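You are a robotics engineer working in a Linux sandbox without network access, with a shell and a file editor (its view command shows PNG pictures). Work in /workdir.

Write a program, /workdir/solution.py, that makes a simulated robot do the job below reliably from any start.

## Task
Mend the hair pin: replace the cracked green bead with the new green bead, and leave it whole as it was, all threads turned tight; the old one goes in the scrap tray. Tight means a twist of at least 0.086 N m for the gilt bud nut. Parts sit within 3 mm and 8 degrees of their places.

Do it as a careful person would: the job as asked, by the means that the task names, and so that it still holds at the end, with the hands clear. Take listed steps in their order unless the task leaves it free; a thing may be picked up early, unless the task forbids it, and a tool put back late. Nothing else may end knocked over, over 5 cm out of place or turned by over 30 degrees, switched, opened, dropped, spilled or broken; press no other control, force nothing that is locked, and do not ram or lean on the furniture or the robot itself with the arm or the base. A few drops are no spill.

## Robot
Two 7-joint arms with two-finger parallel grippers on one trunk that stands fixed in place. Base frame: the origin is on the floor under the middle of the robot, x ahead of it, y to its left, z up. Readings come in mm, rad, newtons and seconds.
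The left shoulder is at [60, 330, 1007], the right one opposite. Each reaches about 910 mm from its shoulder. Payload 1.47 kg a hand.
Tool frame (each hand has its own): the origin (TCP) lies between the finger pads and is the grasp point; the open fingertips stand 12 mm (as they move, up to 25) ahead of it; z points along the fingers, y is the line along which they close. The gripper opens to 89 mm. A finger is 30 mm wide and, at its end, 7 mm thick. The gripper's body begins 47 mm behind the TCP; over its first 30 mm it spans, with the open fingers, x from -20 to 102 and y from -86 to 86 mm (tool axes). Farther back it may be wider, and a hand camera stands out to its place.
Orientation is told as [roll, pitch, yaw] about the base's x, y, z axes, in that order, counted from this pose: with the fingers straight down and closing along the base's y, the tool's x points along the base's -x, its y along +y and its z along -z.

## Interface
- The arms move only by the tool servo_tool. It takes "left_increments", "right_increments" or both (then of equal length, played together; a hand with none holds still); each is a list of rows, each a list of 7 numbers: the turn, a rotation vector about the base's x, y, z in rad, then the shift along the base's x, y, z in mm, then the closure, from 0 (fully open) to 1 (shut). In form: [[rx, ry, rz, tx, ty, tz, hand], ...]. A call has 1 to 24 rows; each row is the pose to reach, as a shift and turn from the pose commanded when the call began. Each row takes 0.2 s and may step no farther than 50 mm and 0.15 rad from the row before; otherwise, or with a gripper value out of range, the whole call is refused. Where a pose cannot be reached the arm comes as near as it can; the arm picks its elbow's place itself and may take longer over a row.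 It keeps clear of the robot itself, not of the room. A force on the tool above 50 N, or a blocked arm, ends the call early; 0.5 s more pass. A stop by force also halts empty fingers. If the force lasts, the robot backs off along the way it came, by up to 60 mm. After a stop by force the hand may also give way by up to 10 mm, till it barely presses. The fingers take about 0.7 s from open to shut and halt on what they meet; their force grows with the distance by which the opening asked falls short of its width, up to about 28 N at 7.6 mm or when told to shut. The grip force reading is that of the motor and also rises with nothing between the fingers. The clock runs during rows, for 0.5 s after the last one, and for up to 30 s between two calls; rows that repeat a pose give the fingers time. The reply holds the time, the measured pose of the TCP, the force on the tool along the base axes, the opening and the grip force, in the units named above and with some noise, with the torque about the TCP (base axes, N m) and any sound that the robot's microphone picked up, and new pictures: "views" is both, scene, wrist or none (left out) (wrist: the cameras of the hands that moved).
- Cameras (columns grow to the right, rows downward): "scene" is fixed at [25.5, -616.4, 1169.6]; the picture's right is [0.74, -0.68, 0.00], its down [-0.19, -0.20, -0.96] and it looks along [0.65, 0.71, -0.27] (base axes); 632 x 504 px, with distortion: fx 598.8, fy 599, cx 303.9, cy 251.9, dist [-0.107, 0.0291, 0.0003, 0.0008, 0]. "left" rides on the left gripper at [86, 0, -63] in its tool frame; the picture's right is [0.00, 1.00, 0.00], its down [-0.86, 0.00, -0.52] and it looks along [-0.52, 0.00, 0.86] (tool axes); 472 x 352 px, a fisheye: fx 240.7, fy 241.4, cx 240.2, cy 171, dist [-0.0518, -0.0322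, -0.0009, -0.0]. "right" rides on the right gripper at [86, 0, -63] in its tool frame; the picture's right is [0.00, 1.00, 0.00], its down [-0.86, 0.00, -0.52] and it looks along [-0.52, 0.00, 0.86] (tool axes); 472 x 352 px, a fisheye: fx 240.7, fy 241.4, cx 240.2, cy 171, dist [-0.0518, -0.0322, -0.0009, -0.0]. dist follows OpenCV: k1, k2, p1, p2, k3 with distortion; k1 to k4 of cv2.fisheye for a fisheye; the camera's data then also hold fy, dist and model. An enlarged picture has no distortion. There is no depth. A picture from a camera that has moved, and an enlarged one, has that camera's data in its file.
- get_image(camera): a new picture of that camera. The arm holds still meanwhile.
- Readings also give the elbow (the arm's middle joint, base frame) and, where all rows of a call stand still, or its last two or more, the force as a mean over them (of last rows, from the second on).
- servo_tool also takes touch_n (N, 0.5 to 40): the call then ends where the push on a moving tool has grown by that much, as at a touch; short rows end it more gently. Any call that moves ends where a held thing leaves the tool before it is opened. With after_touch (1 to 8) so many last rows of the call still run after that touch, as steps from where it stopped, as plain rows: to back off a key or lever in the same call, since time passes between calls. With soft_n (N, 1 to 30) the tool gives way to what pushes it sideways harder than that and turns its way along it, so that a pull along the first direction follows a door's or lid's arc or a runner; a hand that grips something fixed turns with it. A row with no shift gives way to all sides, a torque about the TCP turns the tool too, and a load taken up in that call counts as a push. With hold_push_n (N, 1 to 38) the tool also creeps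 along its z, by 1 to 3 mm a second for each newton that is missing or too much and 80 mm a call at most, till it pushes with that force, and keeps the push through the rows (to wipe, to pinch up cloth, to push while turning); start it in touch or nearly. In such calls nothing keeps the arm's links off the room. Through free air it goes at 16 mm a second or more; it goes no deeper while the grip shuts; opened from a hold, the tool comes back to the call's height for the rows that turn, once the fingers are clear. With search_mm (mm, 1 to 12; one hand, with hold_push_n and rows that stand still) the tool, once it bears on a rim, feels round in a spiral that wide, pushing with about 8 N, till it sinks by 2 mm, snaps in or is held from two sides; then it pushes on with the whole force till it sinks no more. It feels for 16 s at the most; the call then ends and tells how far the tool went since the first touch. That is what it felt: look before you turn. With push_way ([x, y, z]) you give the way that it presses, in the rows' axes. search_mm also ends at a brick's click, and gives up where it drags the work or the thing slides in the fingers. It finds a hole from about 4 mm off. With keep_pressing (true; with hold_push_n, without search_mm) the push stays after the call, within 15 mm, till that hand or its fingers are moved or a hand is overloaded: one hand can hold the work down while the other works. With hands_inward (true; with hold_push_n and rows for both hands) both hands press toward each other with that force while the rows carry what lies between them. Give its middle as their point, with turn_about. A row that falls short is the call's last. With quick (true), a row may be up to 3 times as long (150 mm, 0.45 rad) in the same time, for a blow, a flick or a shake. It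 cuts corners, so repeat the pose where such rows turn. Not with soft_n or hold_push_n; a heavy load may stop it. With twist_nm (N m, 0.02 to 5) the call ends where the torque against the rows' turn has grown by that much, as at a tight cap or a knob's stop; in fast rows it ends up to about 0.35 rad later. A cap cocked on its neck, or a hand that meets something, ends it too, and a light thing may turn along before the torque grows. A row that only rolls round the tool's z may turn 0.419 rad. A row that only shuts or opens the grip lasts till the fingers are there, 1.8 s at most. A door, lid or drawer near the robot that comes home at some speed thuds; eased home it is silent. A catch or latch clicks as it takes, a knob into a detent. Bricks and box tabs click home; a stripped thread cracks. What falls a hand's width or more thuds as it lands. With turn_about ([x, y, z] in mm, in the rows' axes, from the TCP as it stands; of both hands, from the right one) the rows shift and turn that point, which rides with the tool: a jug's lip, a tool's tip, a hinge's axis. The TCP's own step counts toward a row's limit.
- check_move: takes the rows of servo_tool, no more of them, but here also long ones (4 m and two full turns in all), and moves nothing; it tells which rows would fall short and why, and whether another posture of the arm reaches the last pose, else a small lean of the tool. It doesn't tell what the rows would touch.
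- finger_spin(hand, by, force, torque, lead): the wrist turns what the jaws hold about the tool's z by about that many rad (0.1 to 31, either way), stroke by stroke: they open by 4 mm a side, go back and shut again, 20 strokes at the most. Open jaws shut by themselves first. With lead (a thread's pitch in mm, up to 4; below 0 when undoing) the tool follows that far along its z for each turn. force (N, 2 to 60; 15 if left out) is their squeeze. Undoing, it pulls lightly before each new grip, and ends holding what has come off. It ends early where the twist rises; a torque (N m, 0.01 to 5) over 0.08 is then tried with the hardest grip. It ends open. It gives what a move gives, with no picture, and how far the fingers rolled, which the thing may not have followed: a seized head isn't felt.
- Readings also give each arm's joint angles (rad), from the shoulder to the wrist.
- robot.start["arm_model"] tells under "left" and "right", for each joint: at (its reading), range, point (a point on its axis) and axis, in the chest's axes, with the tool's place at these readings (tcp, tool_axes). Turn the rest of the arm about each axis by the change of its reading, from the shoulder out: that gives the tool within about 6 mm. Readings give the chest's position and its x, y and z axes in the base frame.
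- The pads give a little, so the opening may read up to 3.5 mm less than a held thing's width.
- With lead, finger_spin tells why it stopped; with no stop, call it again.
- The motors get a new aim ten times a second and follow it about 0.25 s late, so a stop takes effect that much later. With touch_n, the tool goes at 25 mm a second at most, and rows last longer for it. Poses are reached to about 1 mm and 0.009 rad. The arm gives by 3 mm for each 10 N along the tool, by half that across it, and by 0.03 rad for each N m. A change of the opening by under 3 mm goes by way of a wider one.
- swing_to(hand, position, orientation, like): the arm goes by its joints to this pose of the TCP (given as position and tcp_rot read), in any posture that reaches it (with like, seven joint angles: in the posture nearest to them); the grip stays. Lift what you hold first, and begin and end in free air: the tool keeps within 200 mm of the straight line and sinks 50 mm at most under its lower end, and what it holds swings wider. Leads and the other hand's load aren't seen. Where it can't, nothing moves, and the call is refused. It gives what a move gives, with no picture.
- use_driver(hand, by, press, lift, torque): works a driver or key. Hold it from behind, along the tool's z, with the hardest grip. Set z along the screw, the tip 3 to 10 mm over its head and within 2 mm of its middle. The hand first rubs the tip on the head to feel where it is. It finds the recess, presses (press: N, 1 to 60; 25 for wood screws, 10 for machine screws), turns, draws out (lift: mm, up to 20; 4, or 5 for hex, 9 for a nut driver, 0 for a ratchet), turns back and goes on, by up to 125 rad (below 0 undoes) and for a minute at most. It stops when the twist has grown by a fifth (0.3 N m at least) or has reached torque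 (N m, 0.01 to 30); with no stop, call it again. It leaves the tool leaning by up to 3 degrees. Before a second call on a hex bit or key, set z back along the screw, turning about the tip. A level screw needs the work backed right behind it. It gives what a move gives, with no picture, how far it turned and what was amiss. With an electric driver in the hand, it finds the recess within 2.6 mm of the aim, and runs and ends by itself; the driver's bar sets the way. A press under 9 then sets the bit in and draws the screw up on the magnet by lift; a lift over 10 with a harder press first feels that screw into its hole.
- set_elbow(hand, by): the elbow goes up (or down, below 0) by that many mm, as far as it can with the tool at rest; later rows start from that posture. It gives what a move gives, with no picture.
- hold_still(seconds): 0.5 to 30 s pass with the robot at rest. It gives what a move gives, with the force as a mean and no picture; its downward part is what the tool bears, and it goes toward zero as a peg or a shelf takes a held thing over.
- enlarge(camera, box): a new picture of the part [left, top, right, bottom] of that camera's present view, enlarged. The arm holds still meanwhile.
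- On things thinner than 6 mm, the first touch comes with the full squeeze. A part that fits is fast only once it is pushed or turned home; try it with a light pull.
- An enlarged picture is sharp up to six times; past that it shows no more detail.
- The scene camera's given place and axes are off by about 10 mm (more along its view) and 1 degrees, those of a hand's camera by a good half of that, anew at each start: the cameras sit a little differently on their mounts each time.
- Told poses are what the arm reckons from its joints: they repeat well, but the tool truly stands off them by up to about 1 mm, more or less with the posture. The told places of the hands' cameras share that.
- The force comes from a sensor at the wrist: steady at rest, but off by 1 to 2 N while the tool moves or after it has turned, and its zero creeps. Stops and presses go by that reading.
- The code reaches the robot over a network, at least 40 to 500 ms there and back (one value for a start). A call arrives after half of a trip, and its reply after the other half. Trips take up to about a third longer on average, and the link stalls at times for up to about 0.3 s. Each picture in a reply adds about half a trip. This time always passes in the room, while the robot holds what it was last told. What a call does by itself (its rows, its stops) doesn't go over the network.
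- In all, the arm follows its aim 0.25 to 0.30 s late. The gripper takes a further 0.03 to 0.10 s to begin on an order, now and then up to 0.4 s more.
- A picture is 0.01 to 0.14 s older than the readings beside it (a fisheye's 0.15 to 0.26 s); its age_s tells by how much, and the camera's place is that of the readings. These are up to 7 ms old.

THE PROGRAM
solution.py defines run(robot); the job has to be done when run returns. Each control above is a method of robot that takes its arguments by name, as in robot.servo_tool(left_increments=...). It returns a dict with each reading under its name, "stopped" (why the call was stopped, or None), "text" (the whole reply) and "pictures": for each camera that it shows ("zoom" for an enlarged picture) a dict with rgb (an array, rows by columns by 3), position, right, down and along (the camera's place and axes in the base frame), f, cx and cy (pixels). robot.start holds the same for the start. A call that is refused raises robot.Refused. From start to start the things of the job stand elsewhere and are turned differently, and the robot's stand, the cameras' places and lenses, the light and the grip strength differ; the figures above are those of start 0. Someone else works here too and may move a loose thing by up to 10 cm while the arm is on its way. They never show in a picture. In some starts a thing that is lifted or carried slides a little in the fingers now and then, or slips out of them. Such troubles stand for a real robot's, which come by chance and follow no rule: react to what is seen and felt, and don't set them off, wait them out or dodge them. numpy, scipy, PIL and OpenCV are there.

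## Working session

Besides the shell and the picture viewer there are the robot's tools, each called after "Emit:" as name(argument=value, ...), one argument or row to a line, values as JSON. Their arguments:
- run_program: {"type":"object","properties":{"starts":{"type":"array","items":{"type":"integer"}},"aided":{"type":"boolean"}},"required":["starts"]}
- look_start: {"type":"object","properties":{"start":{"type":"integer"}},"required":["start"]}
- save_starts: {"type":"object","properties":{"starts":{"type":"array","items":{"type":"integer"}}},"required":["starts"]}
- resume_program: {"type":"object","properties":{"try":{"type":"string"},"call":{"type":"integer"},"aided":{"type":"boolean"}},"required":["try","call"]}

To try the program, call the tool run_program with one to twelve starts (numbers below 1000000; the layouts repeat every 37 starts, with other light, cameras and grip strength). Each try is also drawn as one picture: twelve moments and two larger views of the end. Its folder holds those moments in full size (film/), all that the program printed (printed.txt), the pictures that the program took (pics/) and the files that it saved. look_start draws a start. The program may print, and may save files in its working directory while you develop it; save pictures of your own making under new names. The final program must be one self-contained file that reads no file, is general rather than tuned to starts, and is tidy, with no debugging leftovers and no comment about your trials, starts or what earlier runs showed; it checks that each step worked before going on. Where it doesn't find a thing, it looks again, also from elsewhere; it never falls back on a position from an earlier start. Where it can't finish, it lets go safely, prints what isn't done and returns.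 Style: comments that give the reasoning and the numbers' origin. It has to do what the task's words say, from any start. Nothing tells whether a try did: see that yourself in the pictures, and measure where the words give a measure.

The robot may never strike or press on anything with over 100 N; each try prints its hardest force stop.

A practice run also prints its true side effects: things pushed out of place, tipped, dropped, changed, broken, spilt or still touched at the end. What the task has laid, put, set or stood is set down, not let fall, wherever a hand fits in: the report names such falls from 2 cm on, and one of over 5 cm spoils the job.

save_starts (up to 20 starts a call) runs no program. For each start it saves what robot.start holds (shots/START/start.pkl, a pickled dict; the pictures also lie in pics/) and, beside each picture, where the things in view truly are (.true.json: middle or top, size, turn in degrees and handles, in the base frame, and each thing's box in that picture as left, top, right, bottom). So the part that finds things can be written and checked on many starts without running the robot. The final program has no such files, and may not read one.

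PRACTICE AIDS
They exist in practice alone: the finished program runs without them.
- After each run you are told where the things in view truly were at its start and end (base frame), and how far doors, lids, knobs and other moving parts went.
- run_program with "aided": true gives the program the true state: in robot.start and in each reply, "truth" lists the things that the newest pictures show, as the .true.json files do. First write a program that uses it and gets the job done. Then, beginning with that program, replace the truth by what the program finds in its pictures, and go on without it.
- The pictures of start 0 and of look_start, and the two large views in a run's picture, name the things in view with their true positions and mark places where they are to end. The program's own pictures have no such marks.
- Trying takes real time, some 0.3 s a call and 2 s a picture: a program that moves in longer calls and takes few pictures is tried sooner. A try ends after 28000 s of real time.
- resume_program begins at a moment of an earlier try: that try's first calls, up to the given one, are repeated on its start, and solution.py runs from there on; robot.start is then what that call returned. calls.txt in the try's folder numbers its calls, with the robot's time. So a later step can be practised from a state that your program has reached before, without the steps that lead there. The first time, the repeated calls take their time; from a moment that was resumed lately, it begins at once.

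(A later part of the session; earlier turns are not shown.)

Emit:
run_program(
  starts=[113,114,115,116,117,118,119,120,121,122,123,124],
)

```text
start 113: the program ran to its end; ended at 878 s after 269 calls; force stops 0; side effects: none; picture: runs/041_start113/film.png
truly, at the start (base frame, mm): gilt foot cup middle [675.0, 20.0, 773.0], turned -90.0 degrees; new green bead middle [566.0, 121.0, 730.0], turned 6.0 degrees; fluted gilt bead middle [675.0, 20.0, 803.0], turned -90.0 degrees; red bead middle [675.0, 20.0, 816.0], turned -90.0 degrees; large petal ring middle [675.0, 20.0, 829.0], turned -90.0 degrees; white bead middle [675.0, 20.0, 841.0], turned -90.0 degrees; small petal ring middle [675.0, 20.0, 852.0], turned -90.0 degrees; blue bead middle [675.0, 20.0, 864.0], turned -90.0 degrees; gilt bud nut middle [675.0, 20.0, 882.0], turned -90.0 degrees; cracked green bead middle [675.0, 20.0, 788.0], turned -90.0 degrees; pin scrap top [690.0, -180.0, 724.0], turned -90.0 degrees
truly, at the end (base frame, mm): gilt foot cup middle [675.0, 20.0, 773.0], turned -90.0 degrees; new green bead middle [675.0, 19.0, 788.0], turned 2.0 degrees; fluted gilt bead middle [675.0, 19.0, 803.0], turned -89.0 degrees; red bead middle [675.0, 20.0, 816.0], turned -89.0 degrees; large petal ring middle [675.0, 19.0, 829.0], turned -89.0 degrees; small petal ring middle [675.0, 19.0, 852.0], turned -89.0 degrees; blue bead middle [675.0, 19.0, 864.0], turned -89.0 degrees; gilt bud nut middle [675.0, 20.0, 882.0], turned -153.0 degrees; cracked green bead middle [689.0, -181.0, 734.0], turned -102.0 degrees; pin scrap top [690.0, -180.0, 724.0], turned -90.0 degrees; hair pin leaflet middle [845.0, 37.0, 853.0], turned -89.0 degrees; iron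 wire spool middle [815.0, 310.0, 738.0], turned -90.0 degrees; steel casting flask middle [705.0, 485.0, 795.0], turned -90.0 degrees; copper wire spool middle [810.0, 395.0, 738.0], turned -90.0 degrees; vice screw bar middle [350.0, -625.0, 866.0], turned to 0.0 degrees (shut 0.0, open 200.0); pumice tin middle [895.0, 310.0, 740.0], turned -90.0 degrees
truly, parts that move: vice screw bar turns from 0 (shut) to 200 (open) degrees: 0 at the start, 0 to 0 on the way, 0 at the end
The hair pin is mended, and the cracked bead is in the scrap tray.

start 114: the program ran to its end; ended at 885 s after 274 calls; force stops 0; side effects: none; picture: runs/041_start114/film.png
truly, at the start (base frame, mm): gilt foot cup middle [675.0, 20.0, 773.0], turned -90.0 degrees; new green bead middle [669.0, -70.0, 730.0], turned 41.0 degrees; fluted gilt bead middle [675.0, 20.0, 803.0], turned -90.0 degrees; red bead middle [675.0, 20.0, 816.0], turned -90.0 degrees; large petal ring middle [675.0, 20.0, 829.0], turned -90.0 degrees; white bead middle [675.0, 20.0, 841.0], turned -90.0 degrees; small petal ring middle [675.0, 20.0, 852.0], turned -90.0 degrees; blue bead middle [675.0, 20.0, 864.0], turned -90.0 degrees; gilt bud nut middle [675.0, 20.0, 882.0], turned -90.0 degrees; cracked green bead middle [675.0, 20.0, 788.0], turned -90.0 degrees; pin scrap top [690.0, -180.0, 724.0], turned -90.0 degrees; vice screw bar middle [350.0, -625.0, 866.0], turned to 0.0 degrees (shut 0.0, open 200.0)
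truly, at the end (base frame, mm): gilt foot cup middle [675.0, 20.0, 773.0], turned -90.0 degrees; new green bead middle [675.0, 20.0, 788.0], turned 27.0 degrees; fluted gilt bead middle [675.0, 20.0, 803.0], turned -90.0 degrees; red bead middle [675.0, 19.0, 816.0], turned -90.0 degrees; large petal ring middle [675.0, 20.0, 829.0], turned -89.0 degrees; white bead middle [675.0, 20.0, 841.0], turned -89.0 degrees; small petal ring middle [675.0, 19.0, 852.0], turned -90.0 degrees; blue bead middle [675.0, 20.0, 864.0], turned -90.0 degrees; gilt bud nut middle [675.0, 20.0, 882.0], turned -154.0 degrees; cracked green bead middle [692.0, -178.0, 734.0], turned -102.0 degrees; pin scrap top [690.0, -180.0, 724.0], turned -90.0 degrees; hair pin leaflet middle [846.0, 20.0, 853.0], turned -90.0 degrees; iron wire spool middle [815.0, 310.0, 738.0], turned -90.0 degrees; steel casting flask middle [705.0, 485.0, 795.0], turned -90.0 degrees; copper wire spool middle [810.0, 395.0, 738.0], turned -90.0 degrees; vice screw bar middle [350.0, -625.0, 866.0], turned to 0.0 degrees (shut 0.0, open 200.0)
truly, parts that move: vice screw bar turns from 0 (shut) to 200 (open) degrees: 0 at the start, 0 to 0 on the way, 0 at the end
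The hair pin is mended, and the cracked bead is in the scrap tray.

start 115: the program ran to its end; ended at 954 s after 289 calls; force stops 0; side effects: none; picture: runs/041_start115/film.png
truly, at the start (base frame, mm): gilt foot cup middle [675.0, 20.0, 773.0], turned -90.0 degrees; new green bead middle [677.0, 187.0, 730.0], turned -109.0 degrees; fluted gilt bead middle [675.0, 20.0, 803.0], turned -90.0 degrees; red bead middle [675.0, 20.0, 816.0], turned -90.0 degrees; large petal ring middle [675.0, 20.0, 829.0], turned -90.0 degrees; white bead middle [675.0, 20.0, 841.0], turned -90.0 degrees; small petal ring middle [675.0, 20.0, 852.0], turned -90.0 degrees; blue bead middle [675.0, 20.0, 864.0], turned -90.0 degrees; gilt bud nut middle [675.0, 20.0, 882.0], turned -90.0 degrees; cracked green bead middle [675.0, 20.0, 788.0], turned -90.0 degrees; pin scrap top [690.0, -180.0, 724.0], turned -90.0 degrees
truly, at the end (base frame, mm): gilt foot cup middle [675.0, 20.0, 773.0], turned -90.0 degrees; new green bead middle [675.0, 20.0, 788.0], turned -123.0 degrees; fluted gilt bead middle [675.0, 19.0, 803.0], turned -88.0 degrees; red bead middle [675.0, 20.0, 816.0], turned -88.0 degrees; large petal ring middle [675.0, 19.0, 829.0], turned -89.0 degrees; white bead middle [675.0, 19.0, 841.0], turned -88.0 degrees; small petal ring middle [675.0, 19.0, 852.0], turned -89.0 degrees; blue bead middle [675.0, 19.0, 864.0], turned -100.0 degrees; gilt bud nut middle [675.0, 20.0, 882.0], turned -150.0 degrees; cracked green bead middle [692.0, -179.0, 734.0], turned -102.0 degrees; pin scrap top [690.0, -180.0, 724.0], turned -90.0 degrees; hair pin leaflet middle [844.0, 3.0, 853.0], turned -90.0 degrees; iron wire spool middle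 [815.0, 310.0, 738.0], turned -90.0 degrees; steel casting flask middle [705.0, 485.0, 795.0], turned -90.0 degrees; copper wire spool middle [810.0, 395.0, 738.0], turned -90.0 degrees; vice screw bar middle [350.0, -625.0, 866.0], turned to 0.0 degrees (shut 0.0, open 200.0)
truly, parts that move: vice screw bar turns from 0 (shut) to 200 (open) degrees: 0 at the start, 0 to 0 on the way, 0 at the end
The hair pin is mended, and the cracked bead is in the scrap tray.

start 116: the program ran to its end; ended at 910 s after 270 calls; force stops 0; side effects: none; picture: runs/041_start116/film.png
truly, at the start (base frame, mm): gilt foot cup middle [675.0, 20.0, 773.0], turned -90.0 degrees; new green bead middle [691.0, -86.0, 730.0], turned 62.0 degrees; fluted gilt bead middle [675.0, 20.0, 803.0], turned -90.0 degrees; red bead middle [675.0, 20.0, 816.0], turned -90.0 degrees; large petal ring middle [675.0, 20.0, 829.0], turned -90.0 degrees; white bead middle [675.0, 20.0, 841.0], turned -90.0 degrees; small petal ring middle [675.0, 20.0, 852.0], turned -90.0 degrees; blue bead middle [675.0, 20.0, 864.0], turned -90.0 degrees; gilt bud nut middle [675.0, 20.0, 882.0], turned -90.0 degrees; cracked green bead middle [675.0, 20.0, 788.0], turned -90.0 degrees; pin scrap top [690.0, -180.0, 724.0], turned -90.0 degrees
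truly, at the end (base frame, mm): gilt foot cup middle [675.0, 20.0, 773.0], turned -90.0 degrees; new green bead middle [675.0, 20.0, 788.0], turned 59.0 degrees; fluted gilt bead middle [675.0, 20.0, 803.0], turned -89.0 degrees; red bead middle [675.0, 19.0, 816.0], turned -86.0 degrees; large petal ring middle [675.0, 20.0, 829.0], turned -90.0 degrees; white bead middle [675.0, 20.0, 841.0], turned -90.0 degrees; small petal ring middle [675.0, 20.0, 852.0], turned -89.0 degrees; blue bead middle [675.0, 19.0, 864.0], turned -89.0 degrees; gilt bud nut middle [675.0, 20.0, 882.0], turned -155.0 degrees; cracked green bead middle [692.0, -180.0, 734.0], turned -102.0 degrees; pin scrap top [690.0, -180.0, 724.0], turned -90.0 degrees; hair pin leaflet middle [842.0, 32.0, 853.0], turned -90.0 degrees; iron wire spool middle [815.0, 310.0, 738.0], turned -90.0 degrees; steel casting flask middle [705.0, 485.0, 795.0], turned -90.0 degrees; copper wire spool middle [810.0, 395.0, 738.0], turned -90.0 degrees; vice screw bar middle [350.0, -625.0, 866.0], turned to 0.0 degrees (shut 0.0, open 200.0)
truly, parts that move: vice screw bar turns from 0 (shut) to 200 (open) degrees: 0 at the start, 0 to 0 on the way, 0 at the end
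The hair pin is mended, and the cracked bead is in the scrap tray.

start 117: the program ran to its end; ended at 1014 s after 311 calls; force stops 0; side effects: none; picture: runs/041_start117/film.png
truly, at the start (base frame, mm): gilt foot cup middle [675.0, -80.0, 773.0], turned -90.0 degrees; new green bead middle [582.0, 86.0, 730.0], turned 95.0 degrees; fluted gilt bead middle [675.0, -80.0, 803.0], turned -90.0 degrees; red bead middle [675.0, -80.0, 816.0], turned -90.0 degrees; large petal ring middle [675.0, -80.0, 829.0], turned -90.0 degrees; white bead middle [675.0, -80.0, 841.0], turned -90.0 degrees; small petal ring middle [675.0, -80.0, 852.0], turned -90.0 degrees; blue bead middle [675.0, -80.0, 864.0], turned -90.0 degrees; gilt bud nut middle [675.0, -80.0, 882.0], turned -90.0 degrees; cracked green bead middle [675.0, -80.0, 788.0], turned -90.0 degrees; pin scrap top [690.0, -280.0, 724.0], turned -90.0 degrees
truly, at the end (base frame, mm): gilt foot cup middle [675.0, -80.0, 773.0], turned -90.0 degrees; new green bead middle [675.0, -80.0, 788.0], turned 78.0 degrees; fluted gilt bead middle [675.0, -80.0, 803.0], turned -57.0 degrees; red bead middle [675.0, -80.0, 816.0], turned -89.0 degrees; large petal ring middle [675.0, -80.0, 829.0], turned -87.0 degrees; white bead middle [675.0, -80.0, 841.0], turned -89.0 degrees; small petal ring middle [675.0, -80.0, 852.0], turned -88.0 degrees; blue bead middle [675.0, -80.0, 864.0], turned -89.0 degrees; gilt bud nut middle [675.0, -80.0, 882.0], turned 20.0 degrees; cracked green bead middle [691.0, -280.0, 734.0], turned -108.0 degrees; pin scrap top [690.0, -280.0, 724.0], turned -90.0 degrees; scrap tray middle [690.0, -280.0, 730.0], turned -90.0 degrees; hair pin leaflet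 middle [846.0, -80.0, 853.0], turned -90.0 degrees; steel wire spool middle [815.0, -375.0, 738.0], turned -90.0 degrees; brass wire spool middle [895.0, -365.0, 738.0], turned -90.0 degrees
Trying again, as the fluted gilt bead is not in the fingers.
The hair pin is mended, and the cracked bead is in the scrap tray.

start 118: the program ran to its end; ended at 941 s after 293 calls; force stops 0; side effects: none; picture: runs/041_start118/film.png
truly, at the start (base frame, mm): gilt foot cup middle [675.0, 20.0, 773.0], turned -90.0 degrees; new green bead middle [577.0, 39.0, 730.0], turned -73.0 degrees; fluted gilt bead middle [675.0, 20.0, 803.0], turned -90.0 degrees; red bead middle [675.0, 20.0, 816.0], turned -90.0 degrees; large petal ring middle [675.0, 20.0, 829.0], turned -90.0 degrees; white bead middle [675.0, 20.0, 841.0], turned -90.0 degrees; small petal ring middle [675.0, 20.0, 852.0], turned -90.0 degrees; blue bead middle [675.0, 20.0, 864.0], turned -90.0 degrees; gilt bud nut middle [675.0, 20.0, 882.0], turned -90.0 degrees; cracked green bead middle [675.0, 20.0, 788.0], turned -90.0 degrees; pin scrap top [690.0, -180.0, 724.0], turned -90.0 degrees
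truly, at the end (base frame, mm): gilt foot cup middle [675.0, 20.0, 773.0], turned -90.0 degrees; new green bead middle [675.0, 20.0, 788.0], turned -69.0 degrees; fluted gilt bead middle [675.0, 20.0, 803.0], turned -91.0 degrees; red bead middle [675.0, 20.0, 816.0], turned -91.0 degrees; large petal ring middle [675.0, 20.0, 829.0], turned -95.0 degrees; white bead middle [675.0, 20.0, 841.0], turned -91.0 degrees; small petal ring middle [675.0, 20.0, 852.0], turned -90.0 degrees; blue bead middle [675.0, 20.0, 864.0], turned -88.0 degrees; gilt bud nut middle [675.0, 20.0, 882.0], turned -150.0 degrees; cracked green bead middle [692.0, -177.0, 734.0], turned -103.0 degrees; pin scrap top [690.0, -180.0, 724.0], turned -90.0 degrees; hair pin leaflet middle [841.0, 0.0, 853.0], turned -90.0 degrees; iron wire spool middle [815.0, 310.0, 738.0], turned -90.0 degrees; steel casting flask middle [705.0, 485.0, 795.0], turned -90.0 degrees; copper wire spool middle [810.0, 395.0, 738.0], turned -90.0 degrees; vice screw bar middle [350.0, -625.0, 866.0], turned to 0.0 degrees (shut 0.0, open 200.0)
truly, parts that move: vice screw bar turns from 0 (shut) to 200 (open) degrees: 0 at the start, 0 to 0 on the way, 0 at the end
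Trying again, as the gilt bud nut is not in the fingers.
The hair pin is mended, and the cracked bead is in the scrap tray.

start 119: the program ran to its end; ended at 927 s after 288 calls; force stops 0; side effects: none; picture: runs/041_start119/film.png
truly, at the start (base frame, mm): gilt foot cup middle [675.0, 120.0, 773.0], turned -90.0 degrees; new green bead middle [600.0, 151.0, 730.0], turned 21.0 degrees; fluted gilt bead middle [675.0, 120.0, 803.0], turned -90.0 degrees; red bead middle [675.0, 120.0, 816.0], turned -90.0 degrees; large petal ring middle [675.0, 120.0, 829.0], turned -90.0 degrees; white bead middle [675.0, 120.0, 841.0], turned -90.0 degrees; small petal ring middle [675.0, 120.0, 852.0], turned -90.0 degrees; blue bead middle [675.0, 120.0, 864.0], turned -90.0 degrees; gilt bud nut middle [675.0, 120.0, 882.0], turned -90.0 degrees; cracked green bead middle [675.0, 120.0, 788.0], turned -90.0 degrees; pin scrap top [690.0, -80.0, 724.0], turned -90.0 degrees; vice screw bar middle [350.0, -525.0, 866.0], turned to 0.0 degrees (shut 0.0, open 200.0)
truly, at the end (base frame, mm): gilt foot cup middle [675.0, 120.0, 773.0], turned -91.0 degrees; new green bead middle [675.0, 120.0, 788.0], turned 21.0 degrees; fluted gilt bead middle [675.0, 120.0, 803.0], turned -91.0 degrees; red bead middle [675.0, 120.0, 816.0], turned -94.0 degrees; large petal ring middle [675.0, 120.0, 829.0], turned -90.0 degrees; white bead middle [675.0, 119.0, 841.0], turned -90.0 degrees; small petal ring middle [675.0, 120.0, 852.0], turned -90.0 degrees; blue bead middle [675.0, 120.0, 864.0], turned -95.0 degrees; gilt bud nut middle [675.0, 120.0, 882.0], turned -169.0 degrees; cracked green bead middle [691.0, -77.0, 734.0], turned -105.0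 degrees; pin scrap top [690.0, -80.0, 724.0], turned -90.0 degrees; vice screw bar middle [350.0, -525.0, 866.0], turned to 0.0 degrees (shut 0.0, open 200.0); hair pin leaflet middle [843.0, 132.0, 853.0], turned -89.0 degrees; iron wire spool middle [815.0, 410.0, 738.0], turned -90.0 degrees; vice jaw middle [350.0, -600.0, 890.0], slid to 0.0 (shut 0.0, open 80.0); steel casting flask middle [705.0, 585.0, 795.0], turned -90.0 degrees
truly, parts that move: vice screw bar turns from 0 (shut) to 200 (open) degrees: 0 at the start, 0 to 0 on the way, 0 at the end; vice jaw slides from 0 (shut) to 80 (open) mm: 0 at the start, 0 to 0 on the way, 0 at the end
The hair pin is mended, and the cracked bead is in the scrap tray.

start 120: the program ran to its end; ended at 735 s after 255 calls; force stops 0; side effects: none; picture: runs/041_start120/film.png
truly, at the start (base frame, mm): gilt foot cup middle [675.0, 20.0, 773.0], turned -90.0 degrees; new green bead middle [674.0, 319.0, 730.0], turned -165.0 degrees; fluted gilt bead middle [675.0, 20.0, 803.0], turned -90.0 degrees; red bead middle [675.0, 20.0, 816.0], turned -90.0 degrees; large petal ring middle [675.0, 20.0, 829.0], turned -90.0 degrees; white bead middle [675.0, 20.0, 841.0], turned -90.0 degrees; small petal ring middle [675.0, 20.0, 852.0], turned -90.0 degrees; blue bead middle [675.0, 20.0, 864.0], turned -90.0 degrees; gilt bud nut middle [675.0, 20.0, 882.0], turned -90.0 degrees; cracked green bead middle [675.0, 20.0, 788.0], turned -90.0 degrees; pin scrap top [690.0, -180.0, 724.0], turned -90.0 degrees
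truly, at the end (base frame, mm): gilt foot cup middle [675.0, 20.0, 773.0], turned -90.0 degrees; new green bead middle [675.0, 20.0, 788.0], turned 140.0 degrees; fluted gilt bead middle [675.0, 20.0, 803.0], turned -89.0 degrees; red bead middle [675.0, 20.0, 816.0], turned -90.0 degrees; large petal ring middle [565.0, -206.0, 725.0], turned 112.0 degrees; white bead middle [677.0, 212.0, 726.0], turned -74.0 degrees; small petal ring middle [678.0, 149.0, 725.0], turned -79.0 degrees; blue bead middle [677.0, -100.0, 726.0], turned -97.0 degrees; gilt bud nut middle [629.0, 251.0, 732.0], turned -64.0 degrees; cracked green bead middle [690.0, -180.0, 734.0], turned -101.0 degrees; pin scrap top [690.0, -180.0, 724.0], turned -90.0 degrees; hair pin leaflet middle [847.0, 24.0, 853.0], turned -91.0 degrees; iron wire spool middle [815.0, 310.0, 738.0], turned -90.0 degrees; steel casting flask middle [705.0, 485.0, 795.0], turned -90.0 degrees; copper wire spool middle [810.0, 395.0, 738.0], turned -90.0 degrees; vice screw bar middle [350.0, -625.0, 866.0], turned to 0.0 degrees (shut 0.0, open 200.0)
truly, parts that move: vice screw bar turns from 0 (shut) to 200 (open) degrees: 0 at the start, 0 to 0 on the way, 0 at the end
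Trying again, as stopped in row 12 (left hand): the held thing left the tool; the commanded pose is now the measured one.
Trying again, as stopped in row 8 (left hand): the held thing left the tool; the commanded pose is now the measured one.
Trying again, as something is in the way of the large petal ring.
Trying again, as something is in the way of the large petal ring.
Trying again, as something is in the way of the large petal ring.
Trying again, as something is in the way of the large petal ring.
Stopped, as 6 tries with the large petal ring failed.
Not done: thread the large petal ring; thread the white bead; thread the small petal ring; thread the blue bead; screw the nut tight; see that the cracked bead is still in the tray.

start 121: the program ran to its end; ended at 244 s after 37 calls; force stops 0; side effects: none; picture: runs/041_start121/film.png
truly, at the start (base frame, mm): gilt foot cup middle [675.0, -80.0, 773.0], turned -90.0 degrees; new green bead middle [620.0, 71.0, 730.0], turned -135.0 degrees; fluted gilt bead middle [675.0, -80.0, 803.0], turned -90.0 degrees; red bead middle [675.0, -80.0, 816.0], turned -90.0 degrees; large petal ring middle [675.0, -80.0, 829.0], turned -90.0 degrees; white bead middle [675.0, -80.0, 841.0], turned -90.0 degrees; small petal ring middle [675.0, -80.0, 852.0], turned -90.0 degrees; blue bead middle [675.0, -80.0, 864.0], turned -90.0 degrees; gilt bud nut middle [675.0, -80.0, 882.0], turned -90.0 degrees; cracked green bead middle [675.0, -80.0, 788.0], turned -90.0 degrees; pin scrap top [578.0, -35.0, 724.0], turned -91.0 degrees; scrap tray middle [578.0, -35.0, 730.0], turned -91.0 degrees
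truly, at the end (base frame, mm): gilt foot cup middle [675.0, -80.0, 773.0], turned -90.0 degrees; new green bead middle [620.0, 71.0, 730.0], turned -135.0 degrees; fluted gilt bead middle [675.0, -80.0, 803.0], turned -90.0 degrees; red bead middle [675.0, -80.0, 816.0], turned -90.0 degrees; large petal ring middle [675.0, -80.0, 829.0], turned -90.0 degrees; white bead middle [675.0, -80.0, 841.0], turned -90.0 degrees; small petal ring middle [675.0, -80.0, 852.0], turned -90.0 degrees; blue bead middle [675.0, -80.0, 864.0], turned -89.0 degrees; gilt bud nut middle [675.0, -80.0, 886.0], turned 93.0 degrees; cracked green bead middle [675.0, -80.0, 788.0], turned -90.0 degrees; pin scrap top [578.0, -35.0, 724.0], turned -91.0 degrees; hair pin leaflet middle [847.0, -106.0, 853.0], turned -89.0 degrees; scrap tray middle [578.0, -35.0, 730.0], turned -91.0 degrees; steel wire spool middle [815.0, -375.0, 738.0], turned -90.0 degrees; iron wire spool middle [815.0, 210.0, 738.0], turned -90.0 degrees; pumice tin middle [895.0, 210.0, 740.0], turned -90.0 degrees
Trying again, as the arm fell short of its aim.
Trying again, as the arm fell short of its aim.
Trying again, as the arm fell short of its aim.
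Trying again, as the arm fell short of its aim.
Trying again, as the arm fell short of its aim.
Trying again, as the arm fell short of its aim.
Stopped, as 6 tries with the gilt bud nut failed.
Not done: take off the gilt bud nut; take off the blue bead; take off the small petal ring; take off the white bead; take off the large petal ring; take off the red bead; take off the fluted gilt bead; put the cracked bead in the scrap tray; thread the new green bead; thread the fluted gilt bead; thread the red bead; thread the large petal ring; thread the white bead; thread the small petal ring; thread the blue bead; screw the nut tight; see that the cracked bead is still in the tray.
The hand could not withdraw, as the arm fell short of its aim.

start 122: the program ran to its end; ended at 895 s after 275 calls; force stops 0; side effects: none; picture: runs/041_start122/film.png
truly, at the start (base frame, mm): gilt foot cup middle [675.0, 20.0, 773.0], turned -90.0 degrees; new green bead middle [609.0, -51.0, 730.0], turned 56.0 degrees; fluted gilt bead middle [675.0, 20.0, 803.0], turned -90.0 degrees; red bead middle [675.0, 20.0, 816.0], turned -90.0 degrees; large petal ring middle [675.0, 20.0, 829.0], turned -90.0 degrees; white bead middle [675.0, 20.0, 841.0], turned -90.0 degrees; small petal ring middle [675.0, 20.0, 852.0], turned -90.0 degrees; blue bead middle [675.0, 20.0, 864.0], turned -90.0 degrees; gilt bud nut middle [675.0, 20.0, 882.0], turned -90.0 degrees; cracked green bead middle [675.0, 20.0, 788.0], turned -90.0 degrees; pin scrap top [568.0, 52.0, 724.0], turned -91.0 degrees; scrap tray middle [568.0, 52.0, 730.0], turned -91.0 degrees
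truly, at the end (base frame, mm): gilt foot cup middle [675.0, 20.0, 773.0], turned -90.0 degrees; new green bead middle [675.0, 19.0, 788.0], turned 64.0 degrees; fluted gilt bead middle [675.0, 20.0, 803.0], turned -89.0 degrees; red bead middle [675.0, 20.0, 816.0], turned -90.0 degrees; large petal ring middle [675.0, 19.0, 829.0], turned -89.0 degrees; white bead middle [675.0, 20.0, 841.0], turned -89.0 degrees; small petal ring middle [675.0, 20.0, 852.0], turned -89.0 degrees; blue bead middle [675.0, 20.0, 864.0], turned -88.0 degrees; gilt bud nut middle [675.0, 20.0, 882.0], turned -149.0 degrees; cracked green bead middle [569.0, 54.0, 734.0], turned -92.0 degrees; pin scrap top [568.0, 52.0, 724.0], turned -91.0 degrees; scrap tray middle [568.0, 52.0, 730.0], turned -91.0 degrees; hair pin leaflet middle [848.0, 4.0, 853.0], turned -89.0 degrees; iron wire spool middle [815.0, 310.0, 738.0], turned -90.0 degrees; steel casting flask middle [705.0, 485.0, 795.0], turned -90.0 degrees; copper wire spool middle [810.0, 395.0, 738.0], turned -90.0 degrees
truly, parts that move: vice screw bar turns from 0 (shut) to 200 (open) degrees: 0 at the start, 0 to 0 on the way, 0 at the end
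The hair pin is mended, and the cracked bead is in the scrap tray.

start 123: the program ran to its end; ended at 979 s after 289 calls; force stops 0; side effects: none; picture: runs/041_start123/film.png
truly, at the start (base frame, mm): gilt foot cup middle [675.0, 20.0, 773.0], turned -90.0 degrees; new green bead middle [645.0, 121.0, 730.0], turned 13.0 degrees; fluted gilt bead middle [675.0, 20.0, 803.0], turned -90.0 degrees; red bead middle [675.0, 20.0, 816.0], turned -90.0 degrees; large petal ring middle [675.0, 20.0, 829.0], turned -90.0 degrees; white bead middle [675.0, 20.0, 841.0], turned -90.0 degrees; small petal ring middle [675.0, 20.0, 852.0], turned -90.0 degrees; blue bead middle [675.0, 20.0, 864.0], turned -90.0 degrees; gilt bud nut middle [675.0, 20.0, 882.0], turned -90.0 degrees; cracked green bead middle [675.0, 20.0, 788.0], turned -90.0 degrees; pin scrap top [690.0, -180.0, 724.0], turned -90.0 degrees
truly, at the end (base frame, mm): gilt foot cup middle [675.0, 20.0, 773.0], turned -90.0 degrees; new green bead middle [675.0, 19.0, 788.0], turned 6.0 degrees; fluted gilt bead middle [675.0, 20.0, 803.0], turned -89.0 degrees; red bead middle [675.0, 20.0, 816.0], turned -90.0 degrees; large petal ring middle [675.0, 20.0, 829.0], turned -91.0 degrees; white bead middle [675.0, 20.0, 841.0], turned -89.0 degrees; small petal ring middle [675.0, 20.0, 852.0], turned -88.0 degrees; blue bead middle [675.0, 20.0, 864.0], turned -88.0 degrees; gilt bud nut middle [675.0, 20.0, 882.0], turned -152.0 degrees; cracked green bead middle [691.0, -178.0, 734.0], turned -102.0 degrees; pin scrap top [690.0, -180.0, 724.0], turned -90.0 degrees; hair pin leaflet middle [844.0, 29.0, 853.0], turned -90.0 degrees; iron wire spool middle [815.0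, 310.0, 738.0], turned -90.0 degrees; steel casting flask middle [705.0, 485.0, 795.0], turned -90.0 degrees; copper wire spool middle [810.0, 395.0, 738.0], turned -90.0 degrees; vice screw bar middle [350.0, -625.0, 866.0], turned to 0.0 degrees (shut 0.0, open 200.0)
truly, parts that move: vice screw bar turns from 0 (shut) to 200 (open) degrees: 0 at the start, 0 to 0 on the way, 0 at the end
The hair pin is mended, and the cracked bead is in the scrap tray.

start 124: the program ran to its end; ended at 870 s after 275 calls; force stops 0; side effects: none; picture: runs/041_start124/film.png
truly, at the start (base frame, mm): gilt foot cup middle [675.0, 70.0, 773.0], turned -90.0 degrees; new green bead middle [591.0, 250.0, 730.0], turned -135.0 degrees; fluted gilt bead middle [675.0, 70.0, 803.0], turned -90.0 degrees; red bead middle [675.0, 70.0, 816.0], turned -90.0 degrees; large petal ring middle [675.0, 70.0, 829.0], turned -90.0 degrees; white bead middle [675.0, 70.0, 841.0], turned -90.0 degrees; small petal ring middle [675.0, 70.0, 852.0], turned -90.0 degrees; blue bead middle [675.0, 70.0, 864.0], turned -90.0 degrees; gilt bud nut middle [675.0, 70.0, 882.0], turned -90.0 degrees; cracked green bead middle [675.0, 70.0, 788.0], turned -90.0 degrees; pin scrap top [690.0, -130.0, 724.0], turned -90.0 degrees
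truly, at the end (base frame, mm): gilt foot cup middle [675.0, 70.0, 773.0], turned -90.0 degrees; new green bead middle [675.0, 70.0, 788.0], turned -149.0 degrees; fluted gilt bead middle [675.0, 70.0, 803.0], turned -90.0 degrees; red bead middle [675.0, 70.0, 816.0], turned -89.0 degrees; large petal ring middle [675.0, 70.0, 829.0], turned -90.0 degrees; white bead middle [675.0, 70.0, 841.0], turned -90.0 degrees; small petal ring middle [675.0, 70.0, 852.0], turned -90.0 degrees; blue bead middle [675.0, 70.0, 864.0], turned -89.0 degrees; gilt bud nut middle [675.0, 70.0, 882.0], turned -136.0 degrees; cracked green bead middle [689.0, -129.0, 734.0], turned -103.0 degrees; pin scrap top [690.0, -130.0, 724.0], turned -90.0 degrees; hair pin leaflet middle [846.0, 70.0, 853.0], turned -90.0 degrees; iron wire spool middle [815.0, 360.0, 738.0], turned -90.0 degrees; vice screw bar middle [350.0, -575.0, 866.0], turned to 0.0 degrees (shut 0.0, open 200.0); steel casting flask middle [705.0, 535.0, 795.0], turned -90.0 degrees; copper wire spool middle [810.0, 445.0, 738.0], turned -90.0 degrees
truly, parts that move: vice screw bar turns from 0 (shut) to 200 (open) degrees: 0 at the start, 0 to 0 on the way, 0 at the end; vice jaw slides from 0 (shut) to 80 (open) mm: 0 at the start, 0 to 0 on the way, 0 at the end
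The hair pin is mended, and the cracked bead is in the scrap tray.
```

```bash
cd /workdir && ls && cat src/a_head.py src/c_hand.py
```

```text
build.sh
cal0.pkl
cal0.py
cal1.py
cal2.py
cal3.pkl
cal3.py
dat.py
e1.py
e2.py
e3.py
e3b.py
e4.py
ed.py
final.py
fits.py
kin.py
lib0.py
lib1.py
mont.py
p1.py
p2.py
p3.py
p4.py
p5.py
pics
runs
rv.py
shots
solution.py
src
src_v2
start0
sv.py
t1.py
t10.py
t11.py
t12.py
t13.py
t14.py
t15.py
t2.py
t3.py
t4.py
t5.py
t6.py
t7.py
t8.py
t9.py
t_vis.py
tr.py
v.py
vis.py
"""Mends the hair pin.

One arm unscrews the bud nut, lifts the parts off the pin one by one and stands them on the
bench, puts the cracked bead in the scrap tray, threads the new bead and the other parts back
in their old order and turns the nut tight.

Beads are handled with the hand leaning by 50 degrees. The hand's camera then looks straight
down on the fingers' lowest corners, which do the gripping, so a part, its bore and the pin
all show as circles right at the grip. Lengths are in mm; heights count from the bench top.
"""
from contextlib import suppress
from dataclasses import dataclass

import cv2
import numpy as np
from scipy.ndimage import gaussian_filter, maximum_filter
from scipy.spatial.transform import Rotation


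@dataclass(frozen=True)
class Part:
    name: str
    colour: str
    seat: float    # height of its underside when it is on the pin
    height: float
    width: float   # diameter where it is gripped
    span: float    # greatest diameter
    lift: float    # how far above its underside the fingers end


# Sizes as measured in the hand camera's pictures and between the fingers. The lift lets the
# pads reach some 4 mm past a bead's equator, and keeps them above a ring's petals.
NUT = Part("gilt bud nut", "gilt", 150, 25, 22, 22, 1.0)
BLUE = Part("blue bead", "blue", 138, 12, 16, 16, 1.2)
SMALL_RING = Part("small petal ring", "gilt", 127, 11, 14, 39, 5.0)
WHITE = Part("white bead", "white", 115, 12, 17, 17, 1.2)
LARGE_RING = Part("large petal ring", "gilt", 104, 11, 14, 55, 5.0)
RED = Part("red bead", "red", 88, 16, 21, 21, 1.5)
FLUTED = Part("fluted gilt bead", "gilt", 78, 10, 18, 18, 1.2)
CRACKED = Part("cracked green bead", "green", 58, 20, 26, 26, 4.0)
NEW = Part("new green bead", "green", 58, 20, 26, 26, 2.0)
BEADS_AND_RINGS = (BLUE, SMALL_RING, WHITE, LARGE_RING, RED, FLUTED)  # from the top down

# The pearls or flutes by which a part shows how it is turned: their number, their distance
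# from its axis, their height, and the half angle of their rounding that shows.
KNOBS = {SMALL_RING: (8, 15.5, 5, np.pi), LARGE_RING: (10, 20.7, 5, np.pi), FLUTED: (12, 8.0, 5, 0.9)}
KNOB_RADIUS = 1.2

PIN_TIP = 159.0
VISE_TOP = 36.0
BORE_RADIUS, CHAMFER_RADIUS = 2.35, 3.4
COLLAR_FOOT, COLLAR_RIM = 3.2, 12.0  # the nut's bud stands on a fluted collar
NUT_PROFILE = ((5, 0), (11.2, COLLAR_FOOT), (11.2, COLLAR_RIM), (3, 21.3), (1, 25))  # radius, height
ON_SIDE, ON_BUD = np.radians(90), np.radians(127)  # the tilts at which a fallen nut comes to rest
THREAD_LENGTH, THREAD_LEAD = 6.0, 1.0
TIGHT = 0.13  # N m: half as much again as the 0.086 asked for, to outweigh the sensor's error
TRAY_LENGTH, TRAY_WIDTH, TRAY_RIM, TRAY_FLOOR = 90.0, 70.0, 20.0, 4.0

UP = np.array([0.0, 0.0, 1.0])
FINGERS_DOWN = np.diag([-1.0, 1.0, -1.0])  # the tool's axes at roll = pitch = yaw = 0
FULL_OPENING = 89.7
FINGERTIP = np.array([0.0, 0.0, 25.5])     # tool frame, at the openings used for gripping
CORNER = np.array([-15.0, 0.0, 25.5])      # the fingertip's corner away from the camera
LEAN = np.radians(50)                      # puts the camera, at [86, 0, -63], over CORNER
SURVEY_LEAN = np.radians(25)               # the camera then faces the bench about squarely
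FLATTEST_LEAN = np.radians(66)             # the gripper's body still clears the bench
BACK_LEAN = np.radians(-12)                # the fingers' front corners just clear the bench
HOVER = 40.0                               # clear of all that stands on the bench
WRIST = np.array([0.0, 0.0, -247.0])       # tool frame
SHOULDER_HEIGHT, REACH = 1007.0, 690.0     # the wrist this far out leaves the elbow bent
ROLL_STOP = 2.9                            # rad: just short of the last joint's stops
ROWS_PER_CALL = 24
TRIES = 6
SLIDING_FORCES = (7.0, 9.0, 11.0, 13.0, 15.0)  # N, one per try; the first just outweighs friction

# With the elbow out and the hand pointing a little outward of the line from the shoulder, the
# wrist stays bent, away from its singular pose, over the whole bench. The arms mirror each
# other, so the same angles serve both.
POSTURE = [-0.9, 0.55, 1.6, 2.1, -1.0, 0.9, 1.1]
OUTWARD = np.radians(22)


class Setback(Exception):
    """A step did not work."""


# ------------------------------------------------------------------------------------ motion

def tool_axes(heading, lean):
    """The tool's axes when the fingers lean from straight down toward the heading, with the
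    camera on their upper side."""
    return Rotation.from_euler("ZY", [heading + np.pi, lean]).as_matrix() @ FINGERS_DOWN


def usual_lean(part):
    """The nut has to be held along the axis that the wrist turns about."""
    return 0.0 if part is NUT else LEAN


def grip_point(lean):
    return CORNER if lean > 0 else FINGERTIP


def rolled(axes, angle):
    return axes @ Rotation.from_euler("z", angle).as_matrix()


def turn_between(start, end):
    return Rotation.from_matrix(end @ start.T).as_rotvec()


def blend(start, end, share):
    """The pose, a pair of position and axes, that lies a share of the way from start to end."""
    turn = Rotation.from_rotvec(share * turn_between(start[1], end[1])).as_matrix()
    return start[0] + share * (end[0] - start[0]), turn @ start[1]


def hand_gap(pose, opening, points):
    """The least distance of the points from the hand, taken as boxes in (x, |y|, z)."""
    half = opening / 2
    boxes = np.array([[(-15, half, -20), (15, half + 8, 26)],     # finger
                      [(-8, half, -20), (8, half + 15, 14)],      # its back
                      [(-15, half, -47), (15, half + 18, -18)],   # knuckle
                      [(-8, half, -47), (8, half + 33, -26)],     # links
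                      [(-8, half, -78), (8, half + 51, -36)],
                      [(-38, 0, -250), (38, 52, -47)],            # body
                      [(-57, 0, -122), (0, 18, -82)],             # block on its back
                      [(0, 0, -130), (108, 20, -55)]])            # camera
    local = (points - pose[0]) @ pose[1]
    local[:, 1] = abs(local[:, 1])
    return min(distance(local, np.clip(local, *box)).min(initial=np.inf) for box in boxes)


class Hand:
    """One arm with its gripper and camera."""

    def __init__(self, robot, side):
        self.robot, self.side, self.reply = robot, side, robot.start
        self.aim = self.measured()  # rows count from the commanded pose, which no reply tells
        self.opening = FULL_OPENING
        model = robot.start["arm_model"][side]
        self.roll_sense = np.sign(np.dot(model["axis"][-1], model["tool_axes"][2]))
        self.lens = self.in_tool_frame(View(robot.start["pictures"][side]))
        self.told_places = [self.lens.position]  # of the camera, in the tool frame; they scatter
        self.camera_place, self.camera_turn = self.lens.position, np.eye(3)  # as it truly sits

    def read(self, name):
        return self.reply[f"{self.side}_{name}"]

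    def measured(self):
        axes = Rotation.from_euler("xyz", self.read("tcp_rot")).as_matrix() @ FINGERS_DOWN
        return np.array(self.read("position"), float), axes

    def holds(self, part):
        """Told to shut, the fingers stand apart by about the part's width or height."""
        return self.opening == 0 and self.read("opening") > min(part.width, part.height) - 4

    def out_of_posture(self):
        """Long turning draws the elbow inward, which would let the wrist straighten and flip."""
        joints = self.read("joint angles")
        return joints[2] < 0.4 or joints[5] < 0.25

    def play(self, poses, **options):
        """Goes through the poses in one call. Returns why it stopped early, or None."""
        closure = 1 - self.opening / FULL_OPENING
        rows = [[*map(float, turn_between(self.aim[1], axes)), *map(float, position - self.aim[0]), closure]
                for position, axes in poses]
        self.reply = self.robot.servo_tool(**{f"{self.side}_increments": rows}, **options)
        stopped = self.reply["stopped"]
        if stopped or distance(self.measured()[0], poses[-1][0]) > 6:
            self.aim = self.measured()
            return stopped or "the arm fell short of its aim"
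        # Poses are reached only to about 1 mm, so just a little of each reading is taken over.
        self.aim = blend(poses[-1], self.measured(), 0.2)
        return None

    def follow(self, legs, **options):
        """Goes along legs of (pose, mm per row). Returns why it stopped early, or None."""
        poses = [self.aim]
        for end, step in legs:
            start = poses[-1]
            turn = np.linalg.norm(turn_between(start[1], end[1]))  # a row may turn by 0.15 rad
            count = int(max(distance(start[0], end[0]) / step, turn / 0.13) + 0.95)
            poses += [blend(start, end, (i + 1) / count) for i in range(count)]
        poses = poses[1:] + [legs[-1][0]]  # a last row at rest lets the arm catch up
        for first in range(0, len(poses), ROWS_PER_CALL):
            stopped = self.play(poses[first:first + ROWS_PER_CALL], **options)
            if stopped:
                return stopped
        return None

    def move(self, *poses, step=40):
        stopped = self.follow([(pose, step) for pose in poses])
        if stopped:
            raise Setback(stopped)

    def shifted(self, shift):
        return self.aim[0] + shift, self.aim[1]

    def lower(self, pose, slowly, force=3.0):
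        """Goes down to the pose or to a touch, creeping over the last mm given by slowly, since
        a stop takes a quarter of a second. Returns how far above the pose it ended."""
        legs = [(pose, 1.2)]
        if self.aim[0][2] > pose[0][2] + slowly:
            legs.insert(0, ((pose[0] + slowly * UP, pose[1]), 4.0))
        self.follow(legs, touch_n=force)
        return self.measured()[0][2] - pose[0][2]

    def set_fingers(self, opening):
        self.opening = opening
        self.play([self.aim])

    def swing(self, pose):
        """Goes to the pose, or a little above it, by the joints and into the working posture."""
        orientation = Rotation.from_matrix(pose[1] @ FINGERS_DOWN).as_euler("xyz")
        for rise in range(0, 50, 10):  # a refused swing moves nothing, so another may be asked for
            with suppress(self.robot.Refused):
                self.reply = self.robot.swing_to(hand=self.side, position=(pose[0] + rise * UP).tolist(),
                                                 orientation=orientation.tolist(), like=POSTURE)
                self.aim = self.measured()
                return
        raise Setback("the arm finds no way into its working posture")

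    def press_and_roll(self, angle):
        """Rolls the tool slowly, over some 4 s, while it presses lightly and keeps the grip."""
        position, axes = self.aim
        self.play([(position, rolled(axes, share * angle)) for share in np.linspace(0, 1, 22)],
                  hold_push_n=4.0)
        self.aim = self.measured()

    def is_held_down(self):
        """Tries with a light pull whether what the fingers hold is fast."""
        start = self.aim[0]
        self.follow([(self.shifted(12 * UP), 1.2)], touch_n=7.0)
        return self.measured()[0][2] - start[2] < 3  # the arm itself gives by 2 mm under 7 N

    def spin(self, way, **options):
        """Turns what is between the fingers (way 1 does up, -1 undoes) until something stops
        it. Returns how far the fingers turned, in rad, and why they stopped."""
        start, turned = self.aim[0][2], 0.0
        for _ in range(7):  # the thread has some 40 rad, so four calls should do
            self.reply = self.robot.finger_spin(hand=self.side, by=11.0 * way,
                                                lead=THREAD_LEAD * way, **options)
            turned += abs(self.reply.get("fingers rolled", 0.0))
            self.aim = self.measured()
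            self.opening = 0 if self.read("finger_force") > 8 else self.read("opening")
            if self.reply["stopped"]:
                break
            # Stroke by stroke the fingers creep along the nut, so they are set back on its collar.
            crept = self.aim[0][2] - start + way * THREAD_LEAD * turned / (2 * np.pi)
            self.move(self.shifted(-crept * UP), step=4)
        return turned, self.reply["stopped"] or "it kept turning"

    def roll(self):
        return self.read("joint angles")[-1]

    def roll_to(self, angle):
        """Rolls the wrist to an angle of its last joint; the short way may cross its stop."""
        position, axes = self.aim
        roll = (angle - self.roll()) * self.roll_sense
        self.move((position, rolled(axes, roll / 2)), (position, rolled(axes, roll)))

    def in_tool_frame(self, view):
        position, axes = self.measured()
        view.position, view.axes = (view.position - position) @ axes, axes.T @ view.axes
        return view

    def look(self, point=None, radius=0.0):
        """A picture from the hand's camera: all of it, or enlarged round a point."""
        position, axes = self.measured()
        if point is None:
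            view = View(self.robot.get_image(camera=self.side)["pictures"][self.side])
        else:
            sight = (point - position) @ axes - self.camera_place
            middle = self.lens.pixels(self.lens.position + sight @ self.camera_turn)
            half = int(np.clip(radius * self.lens.focal[0] / np.linalg.norm(sight), 40, 120))
            u, v = np.clip(middle, half, np.subtract(self.lens.rgb.shape[1::-1], half + 1))
            box = [int(edge) for edge in (u - half, v - half, u + half, v + half)]
            view = View(self.robot.enlarge(camera=self.side, box=box)["pictures"]["zoom"])
        self.told_places.append((view.position - position) @ axes)
        view.position += axes @ (self.camera_place - np.median(self.told_places, 0))
        view.axes = axes @ self.camera_turn @ axes.T @ view.axes
        return view

    def calibrate_on_fingers(self):
        """Finds the camera's true place and roll from where the fingers show. True if it did."""
        self.set_fingers(50)
        self.camera_place, self.camera_turn = self.lens.position, np.eye(3)
        outline = finger_outline(self.read("opening"))
        middle = outline[:, :3].mean(0)
        view = self.in_tool_frame(self.look(self.aim[0] + self.aim[1] @ middle, 43))
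        view.position, told_axes = self.camera_place, view.axes
        rough, _ = view.fit_free(outline, np.zeros(3), 18, np.arange(-24, 25, 3), blur=2.5)
        fits = []
        for roll in np.radians(np.arange(-2, 2.1, 0.25)):
            turn = Rotation.from_rotvec(roll * unit(middle - view.position)).as_matrix()
            view.axes = turn @ told_axes
            fits.append((*view.fit_free(outline, rough, 1.5, np.arange(-4, 4.1, 0.5)), turn))
        seen, score, self.camera_turn = max(fits, key=lambda fit: fit[1])
        self.camera_place = self.camera_place - seen
        return score > 0.5

    def tilt_camera(self, turn):
        """Corrects the camera by a small turn (base axes) about the fingers, which stay put."""
        turn = Rotation.from_rotvec(turn @ self.aim[1]).as_matrix()
        fingers = finger_outline(50)[:, :3].mean(0)
        self.camera_place = fingers + turn @ (self.camera_place - fingers)
        self.camera_turn = turn @ self.camera_turn
```

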